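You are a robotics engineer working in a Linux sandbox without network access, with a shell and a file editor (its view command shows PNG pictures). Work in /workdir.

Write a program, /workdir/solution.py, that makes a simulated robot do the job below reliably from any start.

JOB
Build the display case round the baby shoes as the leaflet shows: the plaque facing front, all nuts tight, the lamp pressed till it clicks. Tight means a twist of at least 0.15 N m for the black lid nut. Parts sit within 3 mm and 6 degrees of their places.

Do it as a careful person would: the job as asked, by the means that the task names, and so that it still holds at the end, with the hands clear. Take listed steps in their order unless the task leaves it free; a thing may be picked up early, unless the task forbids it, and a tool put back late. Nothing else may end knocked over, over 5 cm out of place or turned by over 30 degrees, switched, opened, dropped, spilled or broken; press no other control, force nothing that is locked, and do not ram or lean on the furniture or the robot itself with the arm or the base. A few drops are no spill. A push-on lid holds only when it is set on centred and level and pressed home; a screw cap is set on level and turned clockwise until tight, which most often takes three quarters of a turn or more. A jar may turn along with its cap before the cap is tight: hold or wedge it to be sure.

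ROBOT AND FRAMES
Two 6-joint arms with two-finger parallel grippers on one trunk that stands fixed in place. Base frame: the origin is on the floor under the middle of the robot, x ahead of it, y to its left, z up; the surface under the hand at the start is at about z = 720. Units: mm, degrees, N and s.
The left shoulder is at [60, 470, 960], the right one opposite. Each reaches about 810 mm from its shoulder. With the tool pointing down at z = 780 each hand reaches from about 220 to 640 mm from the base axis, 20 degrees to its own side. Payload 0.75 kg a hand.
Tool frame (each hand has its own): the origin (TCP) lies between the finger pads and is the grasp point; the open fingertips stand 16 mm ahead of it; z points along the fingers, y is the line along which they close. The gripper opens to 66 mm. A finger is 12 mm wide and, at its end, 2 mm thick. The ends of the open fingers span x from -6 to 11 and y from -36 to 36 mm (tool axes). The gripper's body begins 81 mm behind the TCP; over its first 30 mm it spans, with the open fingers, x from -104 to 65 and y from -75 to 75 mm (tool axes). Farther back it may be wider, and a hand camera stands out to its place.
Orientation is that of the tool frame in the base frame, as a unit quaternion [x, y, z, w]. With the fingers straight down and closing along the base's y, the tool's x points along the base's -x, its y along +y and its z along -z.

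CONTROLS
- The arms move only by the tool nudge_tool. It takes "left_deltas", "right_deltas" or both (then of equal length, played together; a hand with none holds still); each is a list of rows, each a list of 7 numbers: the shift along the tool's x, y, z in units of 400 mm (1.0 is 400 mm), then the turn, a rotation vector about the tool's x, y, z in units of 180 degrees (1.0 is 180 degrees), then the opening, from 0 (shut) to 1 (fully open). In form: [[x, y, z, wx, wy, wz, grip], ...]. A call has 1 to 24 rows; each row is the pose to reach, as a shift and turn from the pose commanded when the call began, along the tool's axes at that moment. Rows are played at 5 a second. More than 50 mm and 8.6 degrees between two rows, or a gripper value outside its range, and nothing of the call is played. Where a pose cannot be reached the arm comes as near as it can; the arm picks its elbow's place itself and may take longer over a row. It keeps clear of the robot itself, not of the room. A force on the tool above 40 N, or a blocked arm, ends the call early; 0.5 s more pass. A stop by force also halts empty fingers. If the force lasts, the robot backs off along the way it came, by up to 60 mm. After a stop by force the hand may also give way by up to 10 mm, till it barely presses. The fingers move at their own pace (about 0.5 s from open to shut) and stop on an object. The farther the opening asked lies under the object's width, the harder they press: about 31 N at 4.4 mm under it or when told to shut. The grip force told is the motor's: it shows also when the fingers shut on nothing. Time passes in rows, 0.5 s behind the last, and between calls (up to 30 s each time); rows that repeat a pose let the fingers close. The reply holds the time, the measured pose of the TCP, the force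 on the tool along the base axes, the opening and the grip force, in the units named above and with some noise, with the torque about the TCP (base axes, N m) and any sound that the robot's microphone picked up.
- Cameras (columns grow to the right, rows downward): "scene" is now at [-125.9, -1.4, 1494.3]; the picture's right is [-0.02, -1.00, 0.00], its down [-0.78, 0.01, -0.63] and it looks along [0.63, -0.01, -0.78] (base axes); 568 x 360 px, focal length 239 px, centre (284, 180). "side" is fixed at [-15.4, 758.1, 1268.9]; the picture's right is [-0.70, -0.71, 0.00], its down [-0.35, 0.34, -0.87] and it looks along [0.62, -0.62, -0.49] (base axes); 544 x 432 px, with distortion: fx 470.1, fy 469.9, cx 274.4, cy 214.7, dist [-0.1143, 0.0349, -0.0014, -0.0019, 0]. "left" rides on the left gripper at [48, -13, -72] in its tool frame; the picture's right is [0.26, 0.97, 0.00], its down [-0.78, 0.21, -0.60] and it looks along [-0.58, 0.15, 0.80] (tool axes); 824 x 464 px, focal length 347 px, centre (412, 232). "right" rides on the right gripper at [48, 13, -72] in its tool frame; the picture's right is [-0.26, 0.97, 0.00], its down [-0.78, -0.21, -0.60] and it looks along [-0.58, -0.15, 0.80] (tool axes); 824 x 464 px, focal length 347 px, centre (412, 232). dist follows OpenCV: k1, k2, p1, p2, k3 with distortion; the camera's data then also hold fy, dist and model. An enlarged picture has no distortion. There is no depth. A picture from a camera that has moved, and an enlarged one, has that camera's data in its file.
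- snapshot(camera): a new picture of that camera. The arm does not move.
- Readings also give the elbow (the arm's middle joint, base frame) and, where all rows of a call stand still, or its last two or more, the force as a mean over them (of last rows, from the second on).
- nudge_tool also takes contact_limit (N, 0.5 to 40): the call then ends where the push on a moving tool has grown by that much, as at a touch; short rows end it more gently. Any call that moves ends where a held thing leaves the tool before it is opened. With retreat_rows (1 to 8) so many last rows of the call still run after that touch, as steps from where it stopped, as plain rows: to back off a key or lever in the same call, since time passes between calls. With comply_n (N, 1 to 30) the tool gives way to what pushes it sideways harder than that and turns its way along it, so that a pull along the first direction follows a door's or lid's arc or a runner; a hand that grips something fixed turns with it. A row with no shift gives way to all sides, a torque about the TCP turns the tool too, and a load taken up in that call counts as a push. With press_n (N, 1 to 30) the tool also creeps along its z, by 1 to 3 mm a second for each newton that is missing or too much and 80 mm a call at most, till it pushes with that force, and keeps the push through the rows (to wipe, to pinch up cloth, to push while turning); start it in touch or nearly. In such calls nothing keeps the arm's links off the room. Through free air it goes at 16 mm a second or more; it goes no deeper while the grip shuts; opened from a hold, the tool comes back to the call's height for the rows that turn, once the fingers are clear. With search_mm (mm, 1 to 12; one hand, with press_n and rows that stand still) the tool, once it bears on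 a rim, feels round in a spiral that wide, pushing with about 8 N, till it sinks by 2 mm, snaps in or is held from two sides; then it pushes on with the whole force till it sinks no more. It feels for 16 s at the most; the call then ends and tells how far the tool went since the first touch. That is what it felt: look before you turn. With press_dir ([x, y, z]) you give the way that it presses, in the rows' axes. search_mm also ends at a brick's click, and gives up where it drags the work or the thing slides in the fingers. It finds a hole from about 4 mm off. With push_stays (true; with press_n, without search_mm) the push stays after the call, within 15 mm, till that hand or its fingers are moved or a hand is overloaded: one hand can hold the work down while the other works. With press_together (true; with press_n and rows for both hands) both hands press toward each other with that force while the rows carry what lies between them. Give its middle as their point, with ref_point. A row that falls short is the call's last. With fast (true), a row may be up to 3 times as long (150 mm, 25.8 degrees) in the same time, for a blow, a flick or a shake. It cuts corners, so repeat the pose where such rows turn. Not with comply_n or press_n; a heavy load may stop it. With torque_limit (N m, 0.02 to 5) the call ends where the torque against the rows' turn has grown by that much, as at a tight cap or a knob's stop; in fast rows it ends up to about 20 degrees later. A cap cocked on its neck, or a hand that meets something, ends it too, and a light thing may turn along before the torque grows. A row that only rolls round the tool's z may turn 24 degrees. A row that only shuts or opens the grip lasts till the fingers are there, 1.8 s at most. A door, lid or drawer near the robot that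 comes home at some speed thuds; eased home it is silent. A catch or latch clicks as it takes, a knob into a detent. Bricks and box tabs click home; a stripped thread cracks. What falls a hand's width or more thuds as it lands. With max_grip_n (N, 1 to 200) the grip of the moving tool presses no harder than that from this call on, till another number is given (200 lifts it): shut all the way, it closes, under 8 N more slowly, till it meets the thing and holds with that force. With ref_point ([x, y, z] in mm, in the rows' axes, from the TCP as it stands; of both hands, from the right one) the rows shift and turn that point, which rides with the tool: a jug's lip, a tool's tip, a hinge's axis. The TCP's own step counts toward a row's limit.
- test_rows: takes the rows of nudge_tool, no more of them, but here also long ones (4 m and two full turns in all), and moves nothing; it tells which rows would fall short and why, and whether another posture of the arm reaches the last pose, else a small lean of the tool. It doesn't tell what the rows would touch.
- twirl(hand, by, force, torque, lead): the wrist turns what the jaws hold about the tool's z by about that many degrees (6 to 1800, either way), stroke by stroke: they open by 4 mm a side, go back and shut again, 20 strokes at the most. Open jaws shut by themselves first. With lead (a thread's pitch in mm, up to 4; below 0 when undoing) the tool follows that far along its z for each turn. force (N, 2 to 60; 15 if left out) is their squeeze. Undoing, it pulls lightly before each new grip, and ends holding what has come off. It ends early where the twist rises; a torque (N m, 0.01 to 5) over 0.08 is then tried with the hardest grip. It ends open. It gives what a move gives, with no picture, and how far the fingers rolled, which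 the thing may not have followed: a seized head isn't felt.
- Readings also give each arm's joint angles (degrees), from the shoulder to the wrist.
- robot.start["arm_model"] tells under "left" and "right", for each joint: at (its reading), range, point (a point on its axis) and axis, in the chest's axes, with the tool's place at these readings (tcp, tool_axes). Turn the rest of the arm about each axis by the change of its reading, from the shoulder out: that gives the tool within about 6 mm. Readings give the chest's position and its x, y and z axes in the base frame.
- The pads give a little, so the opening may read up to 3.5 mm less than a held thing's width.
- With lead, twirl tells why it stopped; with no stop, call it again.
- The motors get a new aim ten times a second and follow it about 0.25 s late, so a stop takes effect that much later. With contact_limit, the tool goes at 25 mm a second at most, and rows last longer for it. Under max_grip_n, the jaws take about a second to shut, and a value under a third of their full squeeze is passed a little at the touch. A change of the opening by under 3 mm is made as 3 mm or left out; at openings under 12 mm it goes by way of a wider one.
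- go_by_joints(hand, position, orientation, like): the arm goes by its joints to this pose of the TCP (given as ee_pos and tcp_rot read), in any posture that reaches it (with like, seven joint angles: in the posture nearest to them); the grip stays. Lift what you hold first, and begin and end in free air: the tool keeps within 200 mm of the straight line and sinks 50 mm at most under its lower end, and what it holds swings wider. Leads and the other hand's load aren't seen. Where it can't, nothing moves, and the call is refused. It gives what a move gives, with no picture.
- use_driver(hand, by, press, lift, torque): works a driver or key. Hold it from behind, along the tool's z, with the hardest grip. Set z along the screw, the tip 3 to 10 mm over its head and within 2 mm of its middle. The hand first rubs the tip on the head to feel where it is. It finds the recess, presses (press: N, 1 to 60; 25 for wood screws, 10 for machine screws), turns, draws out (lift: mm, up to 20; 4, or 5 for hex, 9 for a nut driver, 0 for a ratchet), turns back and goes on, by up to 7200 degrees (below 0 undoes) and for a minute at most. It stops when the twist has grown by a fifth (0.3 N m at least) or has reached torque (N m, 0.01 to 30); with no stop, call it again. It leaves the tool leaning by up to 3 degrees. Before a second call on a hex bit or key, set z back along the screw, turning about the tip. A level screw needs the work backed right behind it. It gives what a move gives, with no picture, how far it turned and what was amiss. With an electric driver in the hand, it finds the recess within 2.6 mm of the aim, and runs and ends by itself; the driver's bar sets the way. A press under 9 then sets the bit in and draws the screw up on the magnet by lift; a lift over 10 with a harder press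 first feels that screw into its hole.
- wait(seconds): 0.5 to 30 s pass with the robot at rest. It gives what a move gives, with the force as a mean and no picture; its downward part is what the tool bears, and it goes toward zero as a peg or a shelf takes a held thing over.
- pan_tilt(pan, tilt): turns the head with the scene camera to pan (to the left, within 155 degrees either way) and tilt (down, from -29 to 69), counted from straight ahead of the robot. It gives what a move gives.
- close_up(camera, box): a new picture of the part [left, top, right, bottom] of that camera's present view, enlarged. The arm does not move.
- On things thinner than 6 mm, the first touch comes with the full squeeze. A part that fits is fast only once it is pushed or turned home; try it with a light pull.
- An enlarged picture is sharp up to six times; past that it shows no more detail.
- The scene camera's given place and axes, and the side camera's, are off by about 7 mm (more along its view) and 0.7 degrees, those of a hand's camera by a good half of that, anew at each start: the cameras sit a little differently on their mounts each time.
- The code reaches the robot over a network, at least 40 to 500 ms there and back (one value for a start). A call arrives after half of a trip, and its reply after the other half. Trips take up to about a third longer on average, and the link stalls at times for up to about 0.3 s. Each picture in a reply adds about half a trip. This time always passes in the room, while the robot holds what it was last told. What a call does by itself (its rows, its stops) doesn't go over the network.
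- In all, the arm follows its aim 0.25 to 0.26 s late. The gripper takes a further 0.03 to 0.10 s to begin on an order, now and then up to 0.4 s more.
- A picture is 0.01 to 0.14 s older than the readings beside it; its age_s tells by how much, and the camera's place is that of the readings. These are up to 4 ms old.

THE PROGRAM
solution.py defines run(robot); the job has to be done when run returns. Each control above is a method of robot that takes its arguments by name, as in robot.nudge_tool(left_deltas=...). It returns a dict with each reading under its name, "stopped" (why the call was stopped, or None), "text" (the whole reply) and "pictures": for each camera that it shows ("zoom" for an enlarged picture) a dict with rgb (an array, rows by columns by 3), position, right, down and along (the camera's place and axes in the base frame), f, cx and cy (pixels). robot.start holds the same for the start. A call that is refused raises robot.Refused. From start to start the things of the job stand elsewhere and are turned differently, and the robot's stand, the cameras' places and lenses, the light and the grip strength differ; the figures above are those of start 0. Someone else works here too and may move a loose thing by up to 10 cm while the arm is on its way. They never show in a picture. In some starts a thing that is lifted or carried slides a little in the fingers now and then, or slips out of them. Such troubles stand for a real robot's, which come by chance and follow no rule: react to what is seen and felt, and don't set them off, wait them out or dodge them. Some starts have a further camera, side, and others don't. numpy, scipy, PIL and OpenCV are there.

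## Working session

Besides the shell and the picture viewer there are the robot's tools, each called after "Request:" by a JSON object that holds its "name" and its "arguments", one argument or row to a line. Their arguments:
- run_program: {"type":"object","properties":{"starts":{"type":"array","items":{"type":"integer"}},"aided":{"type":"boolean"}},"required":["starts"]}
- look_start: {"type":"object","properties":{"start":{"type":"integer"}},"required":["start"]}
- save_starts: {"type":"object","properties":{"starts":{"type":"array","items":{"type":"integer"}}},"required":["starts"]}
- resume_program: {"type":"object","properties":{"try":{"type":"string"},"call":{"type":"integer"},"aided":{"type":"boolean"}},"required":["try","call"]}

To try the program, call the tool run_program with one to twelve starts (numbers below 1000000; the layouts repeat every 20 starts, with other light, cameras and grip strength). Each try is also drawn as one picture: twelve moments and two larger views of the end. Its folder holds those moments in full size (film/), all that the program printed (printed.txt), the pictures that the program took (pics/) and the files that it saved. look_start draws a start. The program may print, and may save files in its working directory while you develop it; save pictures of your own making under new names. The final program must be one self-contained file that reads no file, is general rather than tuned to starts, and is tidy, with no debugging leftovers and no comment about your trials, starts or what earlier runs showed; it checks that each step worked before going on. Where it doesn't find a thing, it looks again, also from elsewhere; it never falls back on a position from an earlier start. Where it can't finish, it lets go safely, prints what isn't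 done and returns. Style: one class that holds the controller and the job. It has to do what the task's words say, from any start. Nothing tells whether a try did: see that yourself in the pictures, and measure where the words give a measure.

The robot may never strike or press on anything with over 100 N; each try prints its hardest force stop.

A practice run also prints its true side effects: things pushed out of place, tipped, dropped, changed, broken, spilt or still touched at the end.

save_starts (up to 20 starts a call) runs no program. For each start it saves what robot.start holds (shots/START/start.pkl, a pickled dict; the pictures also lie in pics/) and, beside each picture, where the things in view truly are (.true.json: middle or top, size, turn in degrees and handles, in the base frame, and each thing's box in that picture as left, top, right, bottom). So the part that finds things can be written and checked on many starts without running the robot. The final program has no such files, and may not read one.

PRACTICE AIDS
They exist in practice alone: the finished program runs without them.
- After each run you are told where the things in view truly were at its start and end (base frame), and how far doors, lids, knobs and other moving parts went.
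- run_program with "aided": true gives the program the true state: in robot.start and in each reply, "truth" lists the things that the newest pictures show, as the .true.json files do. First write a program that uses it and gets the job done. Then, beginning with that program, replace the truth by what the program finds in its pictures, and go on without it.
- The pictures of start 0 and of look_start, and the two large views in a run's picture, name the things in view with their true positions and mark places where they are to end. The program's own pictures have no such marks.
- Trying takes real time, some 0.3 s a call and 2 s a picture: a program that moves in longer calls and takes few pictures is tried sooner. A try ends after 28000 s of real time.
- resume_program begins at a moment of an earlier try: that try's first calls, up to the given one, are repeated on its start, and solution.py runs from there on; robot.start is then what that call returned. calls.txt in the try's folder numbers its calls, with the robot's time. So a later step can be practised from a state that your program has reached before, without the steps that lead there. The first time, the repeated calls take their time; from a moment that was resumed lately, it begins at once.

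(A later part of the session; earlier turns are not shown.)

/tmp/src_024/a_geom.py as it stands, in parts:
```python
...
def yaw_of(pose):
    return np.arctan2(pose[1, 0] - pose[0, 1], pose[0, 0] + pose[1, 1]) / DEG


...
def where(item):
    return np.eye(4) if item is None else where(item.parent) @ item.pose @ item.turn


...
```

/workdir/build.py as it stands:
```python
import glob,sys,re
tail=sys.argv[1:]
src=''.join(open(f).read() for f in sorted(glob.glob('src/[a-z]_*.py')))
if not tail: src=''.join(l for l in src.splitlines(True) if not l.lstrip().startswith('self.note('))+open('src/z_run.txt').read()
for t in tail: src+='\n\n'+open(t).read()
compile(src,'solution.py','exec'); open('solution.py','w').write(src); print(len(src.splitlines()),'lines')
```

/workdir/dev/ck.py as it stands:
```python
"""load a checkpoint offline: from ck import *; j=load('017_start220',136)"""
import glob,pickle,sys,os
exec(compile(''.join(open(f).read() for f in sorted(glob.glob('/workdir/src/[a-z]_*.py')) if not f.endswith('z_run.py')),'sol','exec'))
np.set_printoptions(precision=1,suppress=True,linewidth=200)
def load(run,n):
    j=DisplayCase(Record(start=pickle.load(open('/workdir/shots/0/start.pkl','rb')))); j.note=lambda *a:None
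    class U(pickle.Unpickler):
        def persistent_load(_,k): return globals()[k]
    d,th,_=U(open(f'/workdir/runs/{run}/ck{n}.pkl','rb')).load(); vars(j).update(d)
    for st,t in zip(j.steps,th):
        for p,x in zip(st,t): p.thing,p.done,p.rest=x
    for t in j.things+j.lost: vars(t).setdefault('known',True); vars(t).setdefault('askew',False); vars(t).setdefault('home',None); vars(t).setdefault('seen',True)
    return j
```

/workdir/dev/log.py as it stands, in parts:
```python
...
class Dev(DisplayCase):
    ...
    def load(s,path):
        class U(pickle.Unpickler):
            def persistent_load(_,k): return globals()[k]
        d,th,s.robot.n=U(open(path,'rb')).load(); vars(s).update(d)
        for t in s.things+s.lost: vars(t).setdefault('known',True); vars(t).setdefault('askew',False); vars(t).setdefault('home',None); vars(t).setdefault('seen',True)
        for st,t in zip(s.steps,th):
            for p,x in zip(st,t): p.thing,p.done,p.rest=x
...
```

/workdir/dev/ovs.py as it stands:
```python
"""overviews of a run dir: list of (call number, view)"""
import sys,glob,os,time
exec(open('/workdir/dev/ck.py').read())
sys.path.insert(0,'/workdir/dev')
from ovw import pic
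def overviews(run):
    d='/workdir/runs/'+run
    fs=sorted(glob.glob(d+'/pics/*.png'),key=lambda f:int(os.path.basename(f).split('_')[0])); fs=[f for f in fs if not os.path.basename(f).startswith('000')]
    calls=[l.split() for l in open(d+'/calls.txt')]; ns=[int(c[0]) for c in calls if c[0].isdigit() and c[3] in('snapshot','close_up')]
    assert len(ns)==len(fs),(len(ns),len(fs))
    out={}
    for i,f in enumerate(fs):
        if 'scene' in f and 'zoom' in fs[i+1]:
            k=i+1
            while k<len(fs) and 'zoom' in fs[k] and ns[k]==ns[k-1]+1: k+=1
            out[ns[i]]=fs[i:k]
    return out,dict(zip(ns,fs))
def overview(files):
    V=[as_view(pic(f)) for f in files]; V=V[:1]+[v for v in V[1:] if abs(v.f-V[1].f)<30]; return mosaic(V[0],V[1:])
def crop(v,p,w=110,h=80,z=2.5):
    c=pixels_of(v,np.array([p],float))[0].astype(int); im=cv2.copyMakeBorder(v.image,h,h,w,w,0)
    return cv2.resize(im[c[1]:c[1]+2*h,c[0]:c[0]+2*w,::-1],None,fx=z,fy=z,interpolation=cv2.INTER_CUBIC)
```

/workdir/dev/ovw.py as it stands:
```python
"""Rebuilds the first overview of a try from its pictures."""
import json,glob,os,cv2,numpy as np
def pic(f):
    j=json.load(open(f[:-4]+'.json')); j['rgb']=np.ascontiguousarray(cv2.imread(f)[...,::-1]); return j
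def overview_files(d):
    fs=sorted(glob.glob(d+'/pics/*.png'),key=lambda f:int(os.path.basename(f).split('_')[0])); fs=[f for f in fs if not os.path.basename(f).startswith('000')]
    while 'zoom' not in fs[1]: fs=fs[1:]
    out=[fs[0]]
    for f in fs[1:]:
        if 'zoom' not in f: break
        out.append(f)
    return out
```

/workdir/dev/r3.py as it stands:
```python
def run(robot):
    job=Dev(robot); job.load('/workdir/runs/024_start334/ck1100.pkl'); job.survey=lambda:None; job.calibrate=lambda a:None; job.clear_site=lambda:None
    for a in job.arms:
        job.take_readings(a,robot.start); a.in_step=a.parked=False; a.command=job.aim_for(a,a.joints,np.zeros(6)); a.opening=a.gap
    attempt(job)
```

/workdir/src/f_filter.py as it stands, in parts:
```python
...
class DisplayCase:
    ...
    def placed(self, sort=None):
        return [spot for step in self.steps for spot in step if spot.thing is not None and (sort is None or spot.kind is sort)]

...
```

Request:
{"name": "resume_program", "arguments": {
  "try": "024_start334",
  "call": 1162
}}

```text
start 334: the program ran to its end; ended at 1778 s after 0 calls; force stops 0; side effects: none; picture: runs/025_start334/film.png
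truly, at the start (base frame, mm): baby shoe middle [403.0, -335.0, 754.0], turned -90.0 degrees; baby shoe middle [325.0, -335.0, 754.0], turned -90.0 degrees; cedar cube middle [361.0, -462.0, 742.0], turned 31.0 degrees; brass plaque middle [398.0, -465.0, 746.0], turned -90.0 degrees; grooved corner post middle [545.0, -10.0, 771.0], turned -90.0 degrees; grooved corner post middle [545.0, -70.0, 771.0], turned -90.0 degrees; grooved corner post middle [545.0, -130.0, 771.0], turned -90.0 degrees; grooved corner post middle [545.0, -190.0, 771.0], turned -90.0 degrees; green back panel middle [568.0, -370.0, 768.0], turned -90.0 degrees; long clear pane middle [533.0, -370.0, 768.0], turned -90.0 degrees; short clear pane middle [498.0, -370.0, 768.0], turned -90.0 degrees; short clear pane middle [463.0, -370.0, 768.0], turned -90.0 degrees; clear case lid middle [478.0, 180.0, 751.0], turned -90.0 degrees; black lid nut middle [328.0, 292.0, 736.0], turned -90.0 degrees; black lid nut middle [328.0, 239.0, 736.0], turned -90.0 degrees; black lid nut middle [328.0, 186.0, 736.0], turned -90.0 degrees
truly, at the end (base frame, mm): baby shoe middle [338.0, -22.0, 772.0], turned -88.0 degrees; baby shoe middle [400.0, -20.0, 772.0], turned -88.0 degrees; cedar cube middle [399.0, -118.0, 756.0], turned 2.0 degrees; brass plaque middle [335.0, -120.0, 760.0], turned -88.0 degrees; grooved corner post middle [296.0, 55.0, 788.0], turned -90.0 degrees; grooved corner post middle [302.0, -156.0, 788.0], turned -178.0 degrees; grooved corner post middle [436.0, 58.0, 788.0], turned -87.0 degrees; grooved corner post middle [442.0, -151.0, 788.0], turned -89.0 degrees; green back panel middle [439.0, -47.0, 790.0], turned -89.0 degrees; long clear pane middle [300.0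, -51.0, 790.0], turned -88.0 degrees; short clear pane middle [372.0, -153.0, 790.0], turned -178.0 degrees; short clear pane middle [367.0, 56.0, 790.0], turned -178.0 degrees; clear case lid middle [369.0, -49.0, 837.0], turned -88.0 degrees; black lid nut middle [436.0, 59.0, 839.0], turned 19.0 degrees; black lid nut middle [296.0, 55.0, 839.0], turned -128.0 degrees; black lid nut middle [302.0, -155.0, 839.0], turned -98.0 degrees
Traceback (most recent call last):
  File "solution.py", line 2114, in attempt
    try: job.build()
         ~~~~~~~~~^^
  File "solution.py", line 2002, in build
    self.persist(self.complete, spot)
    ~~~~~~~~~~~~^^^^^^^^^^^^^^^^^^^^^
  File "solution.py", line 2085, in persist
    s.save()
    ~~~~~~^^
  File "solution.py", line 2070, in save
    P(open(f'ck{s.robot.n}.pkl','wb')).dump(({k:v for k,v in vars(s).items() if k not in('f','robot','cur','kept','last','moves','steps','survey','calibrate')},[[(p.thing,p.done,p.rest) for p in st] for st in s.steps],s.robot.n))
    ~~~~~~~~~~~~~~~~~~~~~~~~~~~~~~~~~~~~~~~^^^^^^^^^^^^^^^^^^^^^^^^^^^^^^^^^^^^^^^^^^^^^^^^^^^^^^^^^^^^^^^^^^^^^^^^^^^^^^^^^^^^^^^^^^^^^^^^^^^^^^^^^^^^^^^^^^^^^^^^^^^^^^^^^^^^^^^^^^^^^^^^^^^^^^^^^^^^^^^^^^^^^^^^^^^^^^^^^^^^^^^^^^
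AttributeError: Can't get local object 'run.<locals>.<lambda>'
```

```bash
cd /workdir; sed -i "s/'survey','calibrate')}/'survey','calibrate','clear_site')}/" dev/log.py; python3 build.py dev/log.py dev/r3.py
```

```text
2123 lines
```

Request:
{"name": "resume_program", "arguments": {
  "try": "024_start334",
  "call": 1162
}}

```text
start 334: the program ran to its end; ended at 1873 s after 65 calls; force stops 0; side effects: none; picture: runs/026_start334/film.png
truly, at the start (base frame, mm): baby shoe middle [403.0, -335.0, 754.0], turned -90.0 degrees; baby shoe middle [325.0, -335.0, 754.0], turned -90.0 degrees; cedar cube middle [361.0, -462.0, 742.0], turned 31.0 degrees; brass plaque middle [398.0, -465.0, 746.0], turned -90.0 degrees; grooved corner post middle [545.0, -10.0, 771.0], turned -90.0 degrees; grooved corner post middle [545.0, -70.0, 771.0], turned -90.0 degrees; grooved corner post middle [545.0, -130.0, 771.0], turned -90.0 degrees; grooved corner post middle [545.0, -190.0, 771.0], turned -90.0 degrees; green back panel middle [568.0, -370.0, 768.0], turned -90.0 degrees; long clear pane middle [533.0, -370.0, 768.0], turned -90.0 degrees; short clear pane middle [498.0, -370.0, 768.0], turned -90.0 degrees; short clear pane middle [463.0, -370.0, 768.0], turned -90.0 degrees; clear case lid middle [478.0, 180.0, 751.0], turned -90.0 degrees; black lid nut middle [328.0, 292.0, 736.0], turned -90.0 degrees; black lid nut middle [328.0, 239.0, 736.0], turned -90.0 degrees; black lid nut middle [328.0, 186.0, 736.0], turned -90.0 degrees
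truly, at the end (base frame, mm): baby shoe middle [338.0, -22.0, 772.0], turned -88.0 degrees; baby shoe middle [400.0, -20.0, 772.0], turned -88.0 degrees; cedar cube middle [399.0, -118.0, 756.0], turned 2.0 degrees; brass plaque middle [335.0, -120.0, 760.0], turned -88.0 degrees; grooved corner post middle [296.0, 55.0, 788.0], turned -90.0 degrees; grooved corner post middle [302.0, -156.0, 788.0], turned -178.0 degrees; grooved corner post middle [436.0, 58.0, 788.0], turned -87.0 degrees; grooved corner post middle [442.0, -151.0, 788.0], turned -89.0 degrees; green back panel middle [439.0, -47.0, 790.0], turned -89.0 degrees; long clear pane middle [300.0, -51.0, 790.0], turned -88.0 degrees; short clear pane middle [372.0, -153.0, 790.0], turned -178.0 degrees; short clear pane middle [367.0, 56.0, 790.0], turned -178.0 degrees; clear case lid middle [369.0, -49.0, 837.0], turned -88.0 degrees; black lid nut middle [436.0, 59.0, 839.0], turned 19.0 degrees; black lid nut middle [296.0, 55.0, 839.0], turned -128.0 degrees; black lid nut middle [302.0, -155.0, 839.0], turned -98.0 degrees
Setback: the lamp is not where it was.
The display case is built.
```

```bash
cd /workdir; grep -v "      see" runs/026_start334/log.txt | cut -c1-160
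```

```text
[1100 t0] PLAN lamp [ 0.   0.  81.5] left tilt -30.0 hold [ 0.   0.  19.5] cost 2.09  
[1105 t1790] SETBACK the lamp is not where it was
[1122 t1796] found lamp [-42.5 234.  -22. ] [-0.  0.  1.] [-0.  1. -0.] scene 0.92 57.64 False
[1122 t1796] PLAN lamp [ 0.   0.  81.5] left tilt -10.0 hold [ 0.  0. 18.] cost 1.63  
[1129 t1819]   closed off [-0.   0.  -1.5  0.   0.1 -0. ] gap 36.8 force 28.4 [0. 0. 0.]
[1141 t1835]   hop 0 aim [0. 0.] landed [-0.7 -1.9  6. ] F [0.3, -0.4, 6.0] grip [ 0.4  0.1 -2.2 -0.3  0.3  0. ]
[1144 t1838]   hop 1 aim [0. 0.] landed [ 0.1 -1.2  5.3] F [-0.2, 2.8, 4.0] grip [ 0.4  0.1 -2.2 -0.3  0.3  0. ]
[1147 t1842]   hop 2 aim [0.  0.1] landed [-0.2  0.6  0.5] F [-5.5, 7.9, -0.9] grip [ 0.4  0.1 -2.2 -0.3  0.3  0. ]
[1148 t1843]   lower 0.5 [-0.1 -0.7  3.3 -0.2 -0.1 -0.1] F [0.4, -1.2, 2.0]
[1148 t1843] seated [-0.1 -0.7  3.3 -0.2 -0.1 -0.1]
[1154 t1849] released [-0.4 -0.2  3.8  2.4  0.2 -0. ]
[1160 t1862]   press 8 [ 0.8  0.7  1.  -0.2  0.5 -0. ] [-2.3, -1.0, 17.7] clicks 0
[1161 t1864]    CALL nudge_tool {} stopped None heard: snap
[1161 t1864]   press 14 [ 1.4  0.8  2.  -0.2  0.5 -0. ] [-2.6, -4.4, 21.6] clicks 1
[1162 t1865]   press 20 [ 1.5  0.8  2.1 -0.2  0.5 -0. ] [-1.8, -0.9, 28.6] clicks 1
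[1165 t1873] END cpu 12.29
```

View /workdir/runs/026_start334/film.png

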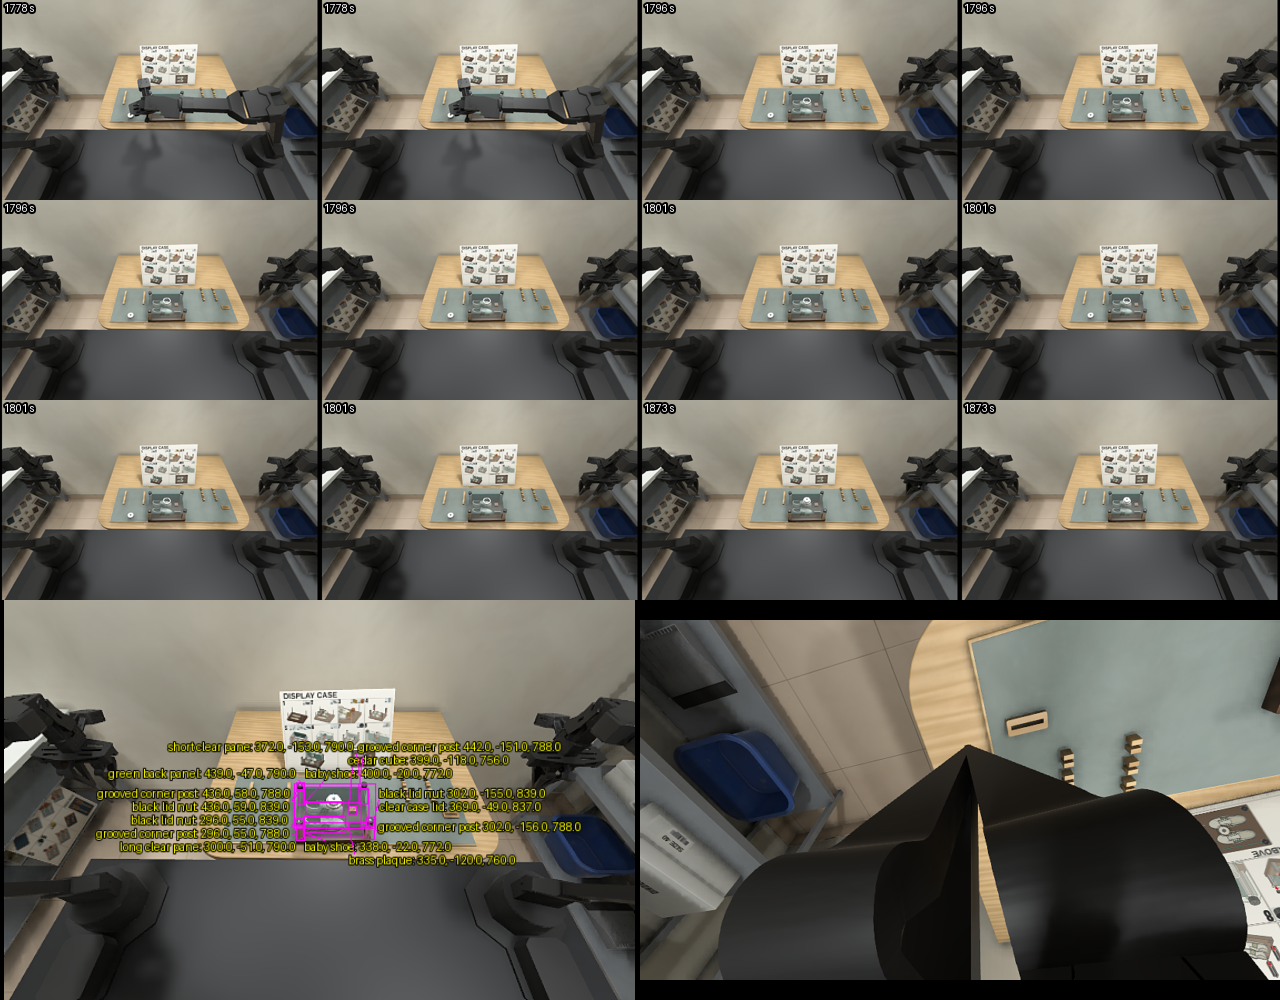

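```bash
cd /workdir; cat > /tmp/t11.py <<'E'
exec(open('/workdir/dev/ovs.py').read())
for run in ['024_start332','024_start320','024_start324','024_start334']:
    cks=sorted(int(f.split('ck')[-1][:-4]) for f in glob.glob('/workdir/runs/'+run+'/ck*.pkl')); out=[];p0=None
    for c in cks:
        j=load(run,c); p=where(j.base); p0=p if p0 is None else p0
        out.append(f"{len(j.placed())}:({p[0,3]-p0[0,3]:.0f},{p[1,3]-p0[1,3]:.0f},{yaw_of(p)-yaw_of(p0):.1f})")
    print(run,' '.join(out))
E
python3 /tmp/t11.py; grep -E "stroke|TURN" runs/024_start332/log.txt | cut -c1-150 | awk '{print}' | sed -n 1,200p | grep -E -B1 -A3 "TURN|torque|0\.(1[5-9]|[2-9][0-9]?)\] " | cut -c1-140 | head -70
```

```text
024_start332 0:(0,0,0.0) 1:(0,0,-0.1) 2:(1,0,-0.1) 3:(-6,-6,-2.5) 4:(-10,-9,-4.7) 5:(-10,-9,-4.6) 6:(-10,-9,-4.7) 7:(-10,-10,-5.0) 8:(-10,-9,-4.8) 9:(-10,-9,-4.5) 10:(-10,-9,-4.6) 11:(-10,-9,-4.8) 12:(-10,-9,-4.7) 13:(-10,-9,-4.7) 14:(-11,-14,-6.6) 15:(-11,-13,-6.3) 16:(-12,-14,-6.3) 17:(-13,-13,-6.1)
024_start320 0:(0,0,0.0) 1:(0,0,-0.1) 2:(0,0,-0.1) 3:(-1,-3,-1.4) 4:(-5,-5,-3.1) 5:(-5,-5,-3.1) 6:(-5,-5,-3.1) 7:(-4,-5,-3.2) 8:(-5,-5,-3.2) 9:(-5,-6,-3.4) 10:(-5,-5,-3.2) 11:(-7,-4,-4.0) 12:(-7,-4,-4.2) 13:(-7,-4,-4.1) 14:(-5,-9,-4.1) 15:(-5,-9,-4.1) 16:(-5,-8,-4.1) 17:(-5,-7,-3.9)
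024_start324 0:(0,0,0.0) 1:(0,0,-0.1) 2:(0,0,-0.1) 3:(0,0,-0.1) 4:(0,0,-0.1) 5:(0,0,0.1) 6:(0,0,0.0) 7:(0,0,-0.1) 8:(0,0,-0.1) 9:(0,0,-0.0) 10:(0,0,0.1) 11:(0,0,-0.0) 12:(0,2,-0.0) 13:(0,1,-0.1) 14:(-0,-1,-0.9) 15:(-0,-1,-0.9) 16:(-1,-1,-1.1) 17:(-2,-0,-1.3)
024_start334 0:(0,0,0.0) 1:(0,-0,-0.0) 2:(0,-0,-0.0) 3:(0,-0,-0.0) 4:(0,0,-0.0) 5:(0,-0,-0.1) 6:(0,-0,-0.1) 7:(0,-0,-0.0) 8:(0,-0,-0.0) 9:(1,1,0.2) 10:(1,-0,0.1) 11:(0,-0,-0.0) 12:(1,1,0.0) 13:(1,-1,0.0) 14:(-2,-3,-1.5) 15:(-0,-2,-1.4) 16:(-1,-3,-1.9) 17:(-2,-2,-2.4)
[642 t907] TURN right tilt -30.0 rows 16
[651 t929]   stroke 119.28 0.0 z [ 0.4 -0.1  3.4 -0.  -0.   0. ] gap 20.2 [-5.4, -10.2, -0.5] [0.24, -0.13, 0.07] None
[656 t941]   stroke 121.04 119.28 z [ 0.2 -0.2  2.7 -0.  -0.  -0. ] gap 20.5 [-5.9, -9.2, 0.0] [0.08, 0.01, 0.06] None
[661 t953]   stroke 120.41 240.32 z [ 0.3 -0.1  2.5 -0.  -0.   0. ] gap 20.8 [-5.6, -10.3, -0.6] [0.25, -0.01, 0.11] None
[666 t965]   stroke 120.28 360.73 z [ 0.3 -0.1  2.2 -0.  -0.  -0. ] gap 19.8 [-7.0, -12.1, 1.6] [0.16, -0.04, 0.11] None
[671 t978]   stroke 120.23 481.01 z [ 0.2 -0.2  1.6 -0.   0.   0. ] gap 20.5 [-5.4, -10.4, 0.8] [0.05, -0.04, 0.09] None
[676 t990]   stroke 119.81 601.24 z [ 0.2 -0.2  1.1 -0.  -0.   0. ] gap 20.8 [-6.0, -10.0, 1.3] [0.17, -0.07, 0.08] None
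[684 t1006]   stroke 119.97 721.05 z [ 0.2 -0.2  1.1 -0.   0.  -0. ] gap 20.2 [-7.3, -11.6, 0.3] [0.26, -0.09, 0.08] None
[691 t1019]   stroke 120.15 841.01 z [-0.  -0.3  0.7 -0.   0.   0. ] gap 20.2 [-7.9, -12.7, 0.2] [0.26, -0.06, 0.05] None
[696 t1031]   stroke 121.17 961.17 z [-0.  -0.2  0.4 -0.  -0.  -0. ] gap 20.2 [-7.7, -12.7, 2.1] [-0.02, 0.03, 0.1] None
[702 t1044]   stroke 120.9 1082.34 z [ 0.1 -0.3 -0.5 -0.  -0.   0. ] gap 20.8 [-8.8, -13.2, 0.2] [0.21, 0.05, 0.1] None
[708 t1057]   stroke 121.18 1203.24 z [ 0.1 -0.2 -0.3 -0.  -0.  -0. ] gap 20.8 [-8.7, -13.4, 1.6] [0.2, 0.02, 0.09] None
[714 t1070]   stroke 120.7 1324.41 z [ 0.1 -0.3 -0.7 -0.  -0.   0. ] gap 19.8 [-7.7, -13.2, 1.5] [0.18, -0.11, 0.1] None
[720 t1083]   stroke 50.65 1445.11 z [ 0.2 -0.3 -1.2 -0.  -0.   0. ] gap 20.2 [-3.1, -1.0, -0.6] [0.09, -0.11, -0.29] stopped in row 8 (righ
[734 t1101]   stroke 21.67 1495.77 z [ 0.2 -0.2 -0.6 -0.   0.   0. ] gap 20.2 [9.6, 7.1, 0.0] [0.02, 0.12, 0.43] None
[739 t1107]   stroke 21.51 1525.77 z [ 0.3 -0.1 -0.8 -0.   0.  -0. ] gap 20.2 [8.9, 5.6, -1.0] [0.04, 0.05, 0.41] None
[769 t1149] TURN left tilt -0.0 rows 20
[777 t1166]   stroke 150.17 0.0 z [ 0.1  0.2  4.5 -0.  -0.   0. ] gap 20.2 [5.5, -4.8, -0.4] [-0.02, -0.02, 0.05] None
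[784 t1182]   stroke 149.58 150.17 z [ 0.1  0.1  4.  -0.   0.  -0. ] gap 20.2 [8.0, -5.6, -0.1] [0.02, 0.19, 0.11] None
[789 t1196]   stroke 150.09 299.75 z [ 0.1  0.1  3.5 -0.  -0.   0. ] gap 20.5 [7.5, -4.7, 0.7] [0.02, 0.05, 0.06] None
[794 t1210]   stroke 150.13 449.84 z [ 0.1  0.1  3.1 -0.  -0.  -0. ] gap 20.8 [5.6, -4.8, -0.6] [0.08, -0.04, 0.05] None
[800 t1225]   stroke 149.92 599.97 z [ 0.1  0.1  2.6 -0.  -0.   0. ] gap 20.8 [3.2, -3.0, -0.2] [-0.18, -0.11, 0.07] None
[805 t1238]   stroke 150.21 749.9 z [ 0.1  0.1  2.3 -0.   0.   0. ] gap 20.5 [9.1, -6.1, -0.2] [0.07, 0.27, 0.13] None
[810 t1252]   stroke 150.43 900.11 z [ 0.1  0.1  1.9  0.1 -0.   0. ] gap 20.2 [10.1, -5.8, 1.0] [0.1, 0.24, 0.05] None
[815 t1267]   stroke 150.45 1050.53 z [0.1 0.1 1.4 0.  0.  0. ] gap 20.2 [9.1, -5.7, -1.7] [0.06, 0.2, 0.05] None
[820 t1282]   stroke 149.66 1200.99 z [ 0.1  0.1  1.1  0.  -0.   0. ] gap 20.5 [6.1, -3.3, -0.2] [-0.04, -0.17, 0.08] None
[825 t1297]   stroke 127.37 1350.64 z [ 0.1  0.1  0.6  0.  -0.   0. ] gap 20.2 [2.8, -1.7, 1.3] [0.04, 0.11, -0.29] stopped in row 18 (left 
[838 t1316]   stroke 21.61 1478.01 z [ 0.   0.1  0.3  0.1  0.  -0. ] gap 20.2 [-8.0, 4.0, -0.4] [-0.09, -0.03, 0.39] None
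[844 t1324]   stroke 21.74 1508.01 z [0.  0.1 0.3 0.  0.  0. ] gap 20.2 [-7.5, 4.0, 0.3] [0.04, 0.04, 0.37] None
[873 t1362] TURN right tilt -0.0 rows 20
[883 t1389]   stroke 149.65 0.0 z [-0.6 -0.3  4.2 -0.1 -0.  -0. ] gap 20.2 [2.8, 3.1, -0.2] [0.1, -0.13, 0.09] None
[888 t1403]   stroke 149.78 149.65 z [-0.3 -0.4  3.5 -0.  -0.  -0. ] gap 20.5 [5.5, 7.6, -0.3] [-0.02, -0.16, 0.11] None
[893 t1417]   stroke 149.67 299.43 z [-0.3 -0.4  3.   0.  -0.  -0. ] gap 20.8 [5.2, 8.4, -0.8] [-0.13, 0.11, 0.07] None
[898 t1433]   stroke 150.15 449.11 z [-0.3 -0.4  2.5  0.  -0.   0. ] gap 20.8 [3.9, 6.0, 0.4] [-0.07, 0.07, 0.09] None
[904 t1452]   stroke 150.65 599.26 z [-0.3 -0.4  2.  -0.  -0.   0. ] gap 20.2 [4.0, 5.4, -0.5] [0.28, -0.18, 0.07] None
[909 t1468]   stroke 149.92 749.91 z [-0.3 -0.3  1.7 -0.  -0.1 -0. ] gap 19.8 [1.9, 2.6, -0.8] [0.08, -0.04, 0.04] None
[914 t1484]   stroke 149.78 899.82 z [-0.3 -0.4  1.2  0.   0.   0. ] gap 20.2 [6.8, 9.1, -0.1] [-0.24, 0.03, 0.11] None
[919 t1499]   stroke 149.87 1049.6 z [-0.3 -0.3  1.   0.   0.  -0. ] gap 20.5 [3.4, 5.9, 0.1] [0.23, -0.1, 0.06] None
[924 t1516]   stroke 149.89 1199.48 z [-0.3 -0.4  0.4  0.   0.  -0. ] gap 20.8 [2.1, 3.4, 0.1] [0.22, -0.09, 0.1] None
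[930 t1531]   stroke 149.43 1349.36 z [-0.2 -0.3  0.  -0.  -0.   0. ] gap 20.2 [6.3, 8.3, 0.4] [0.0, 0.03, 0.35] None
[935 t1542]   stroke 21.6 1498.8 z [-0.2 -0.3 -0.1  0.  -0.   0. ] gap 20.5 [-4.7, -9.6, -0.4] [-0.05, -0.1, 0.45] None
[940 t1548]   stroke 21.54 1528.8 z [-0.2 -0.4 -0.3  0.  -0.   0. ] gap 20.5 [-4.5, -8.4, 0.6] [0.01, -0.02, 0.45] None
[970 t1588] TURN left tilt -0.0 rows 20
[978 t1606]   stroke 150.03 0.0 z [-0.1 -0.   4.  -0.   0.1  0. ] gap 20.8 [2.6, -2.5, -3.6] [0.15, -0.08, 0.08] None
[983 t1620]   stroke 149.72 150.03 z [ 0.1 -0.   3.8 -0.   0.1 -0. ] gap 20.8 [2.6, -2.8, 0.4] [-0.05, -0.14, 0.11] None
[988 t1634]   stroke 149.82 299.74 z [-0.1  0.1  3.2 -0.   0.  -0. ] gap 20.5 [1.9, -4.2, -0.4] [0.01, -0.04, 0.05] None
[993 t1649]   stroke 150.01 449.56 z [ 0.   0.   3.  -0.   0.1 -0. ] gap 20.2 [3.6, -3.6, -0.1] [-0.11, -0.22, 0.1] None
[998 t1665]   stroke 149.93 599.57 z [-0.2  0.1  2.4  0.   0.   0. ] gap 20.2 [1.7, -2.4, -0.4] [-0.08, -0.23, 0.12] None
[1004 t1681]   stroke 150.25 749.5 z [ 0.   0.   2.1 -0.   0.   0. ] gap 20.5 [4.6, -4.4, 0.2] [0.06, 0.08, 0.09] None
[1009 t1696]   stroke 150.2 899.75 z [ 0.1  0.   1.8  0.  -0.  -0. ] gap 20.8 [4.9, -3.9, 0.1] [0.1, 0.17, 0.07] None
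[1014 t1712]   stroke 150.12 1049.95 z [-0.2  0.1  1.1  0.  -0.  -0. ] gap 20.8 [2.0, -2.7, -0.5] [-0.12, -0.25, 0.07] None
[1019 t1726]   stroke 150.03 1200.07 z [-0.   0.1  0.9  0.  -0.   0. ] gap 20.5 [3.3, -4.0, 0.9] [-0.09, -0.15, 0.06] None
[1024 t1740]   stroke 107.91 1350.09 z [0.1 0.  0.5 0.  0.  0. ] gap 20.2 [0.5, 0.0, 0.2] [0.05, 0.02, -0.19] stopped in row 16 (left hand):
[1037 t1758]   stroke 21.59 1458.0 z [-0.   0.   0.2  0.1 -0.   0. ] gap 20.8 [-4.0, 3.1, 1.5] [0.11, 0.09, 0.34] None
[1042 t1765]   stroke 21.88 1488.0 z [-0.   0.   0.2  0.   0.  -0. ] gap 20.8 [-5.6, 5.4, 0.0] [-0.04, -0.04, 0.35] None
```

```bash
cd /workdir && cat build.py && python3 build.py && wc -l solution.py && grep -nE "note|debug|open\(|pickle|trial|start [0-9]" solution.py | head -20; python3 -m pyflakes solution.py 2>&1 | head
```

```text
import glob,sys,re
tail=sys.argv[1:]
src=''.join(open(f).read() for f in sorted(glob.glob('src/[a-z]_*.py')))
if not tail: src=''.join(l for l in src.splitlines(True) if not l.lstrip().startswith('self.note('))+open('src/z_run.txt').read()
for t in tail: src+='\n\n'+open(t).read()
compile(src,'solution.py','exec'); open('solution.py','w').write(src); print(len(src.splitlines()),'lines')
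2002 lines
2002 solution.py
python3.13: No module named pyflakes
```

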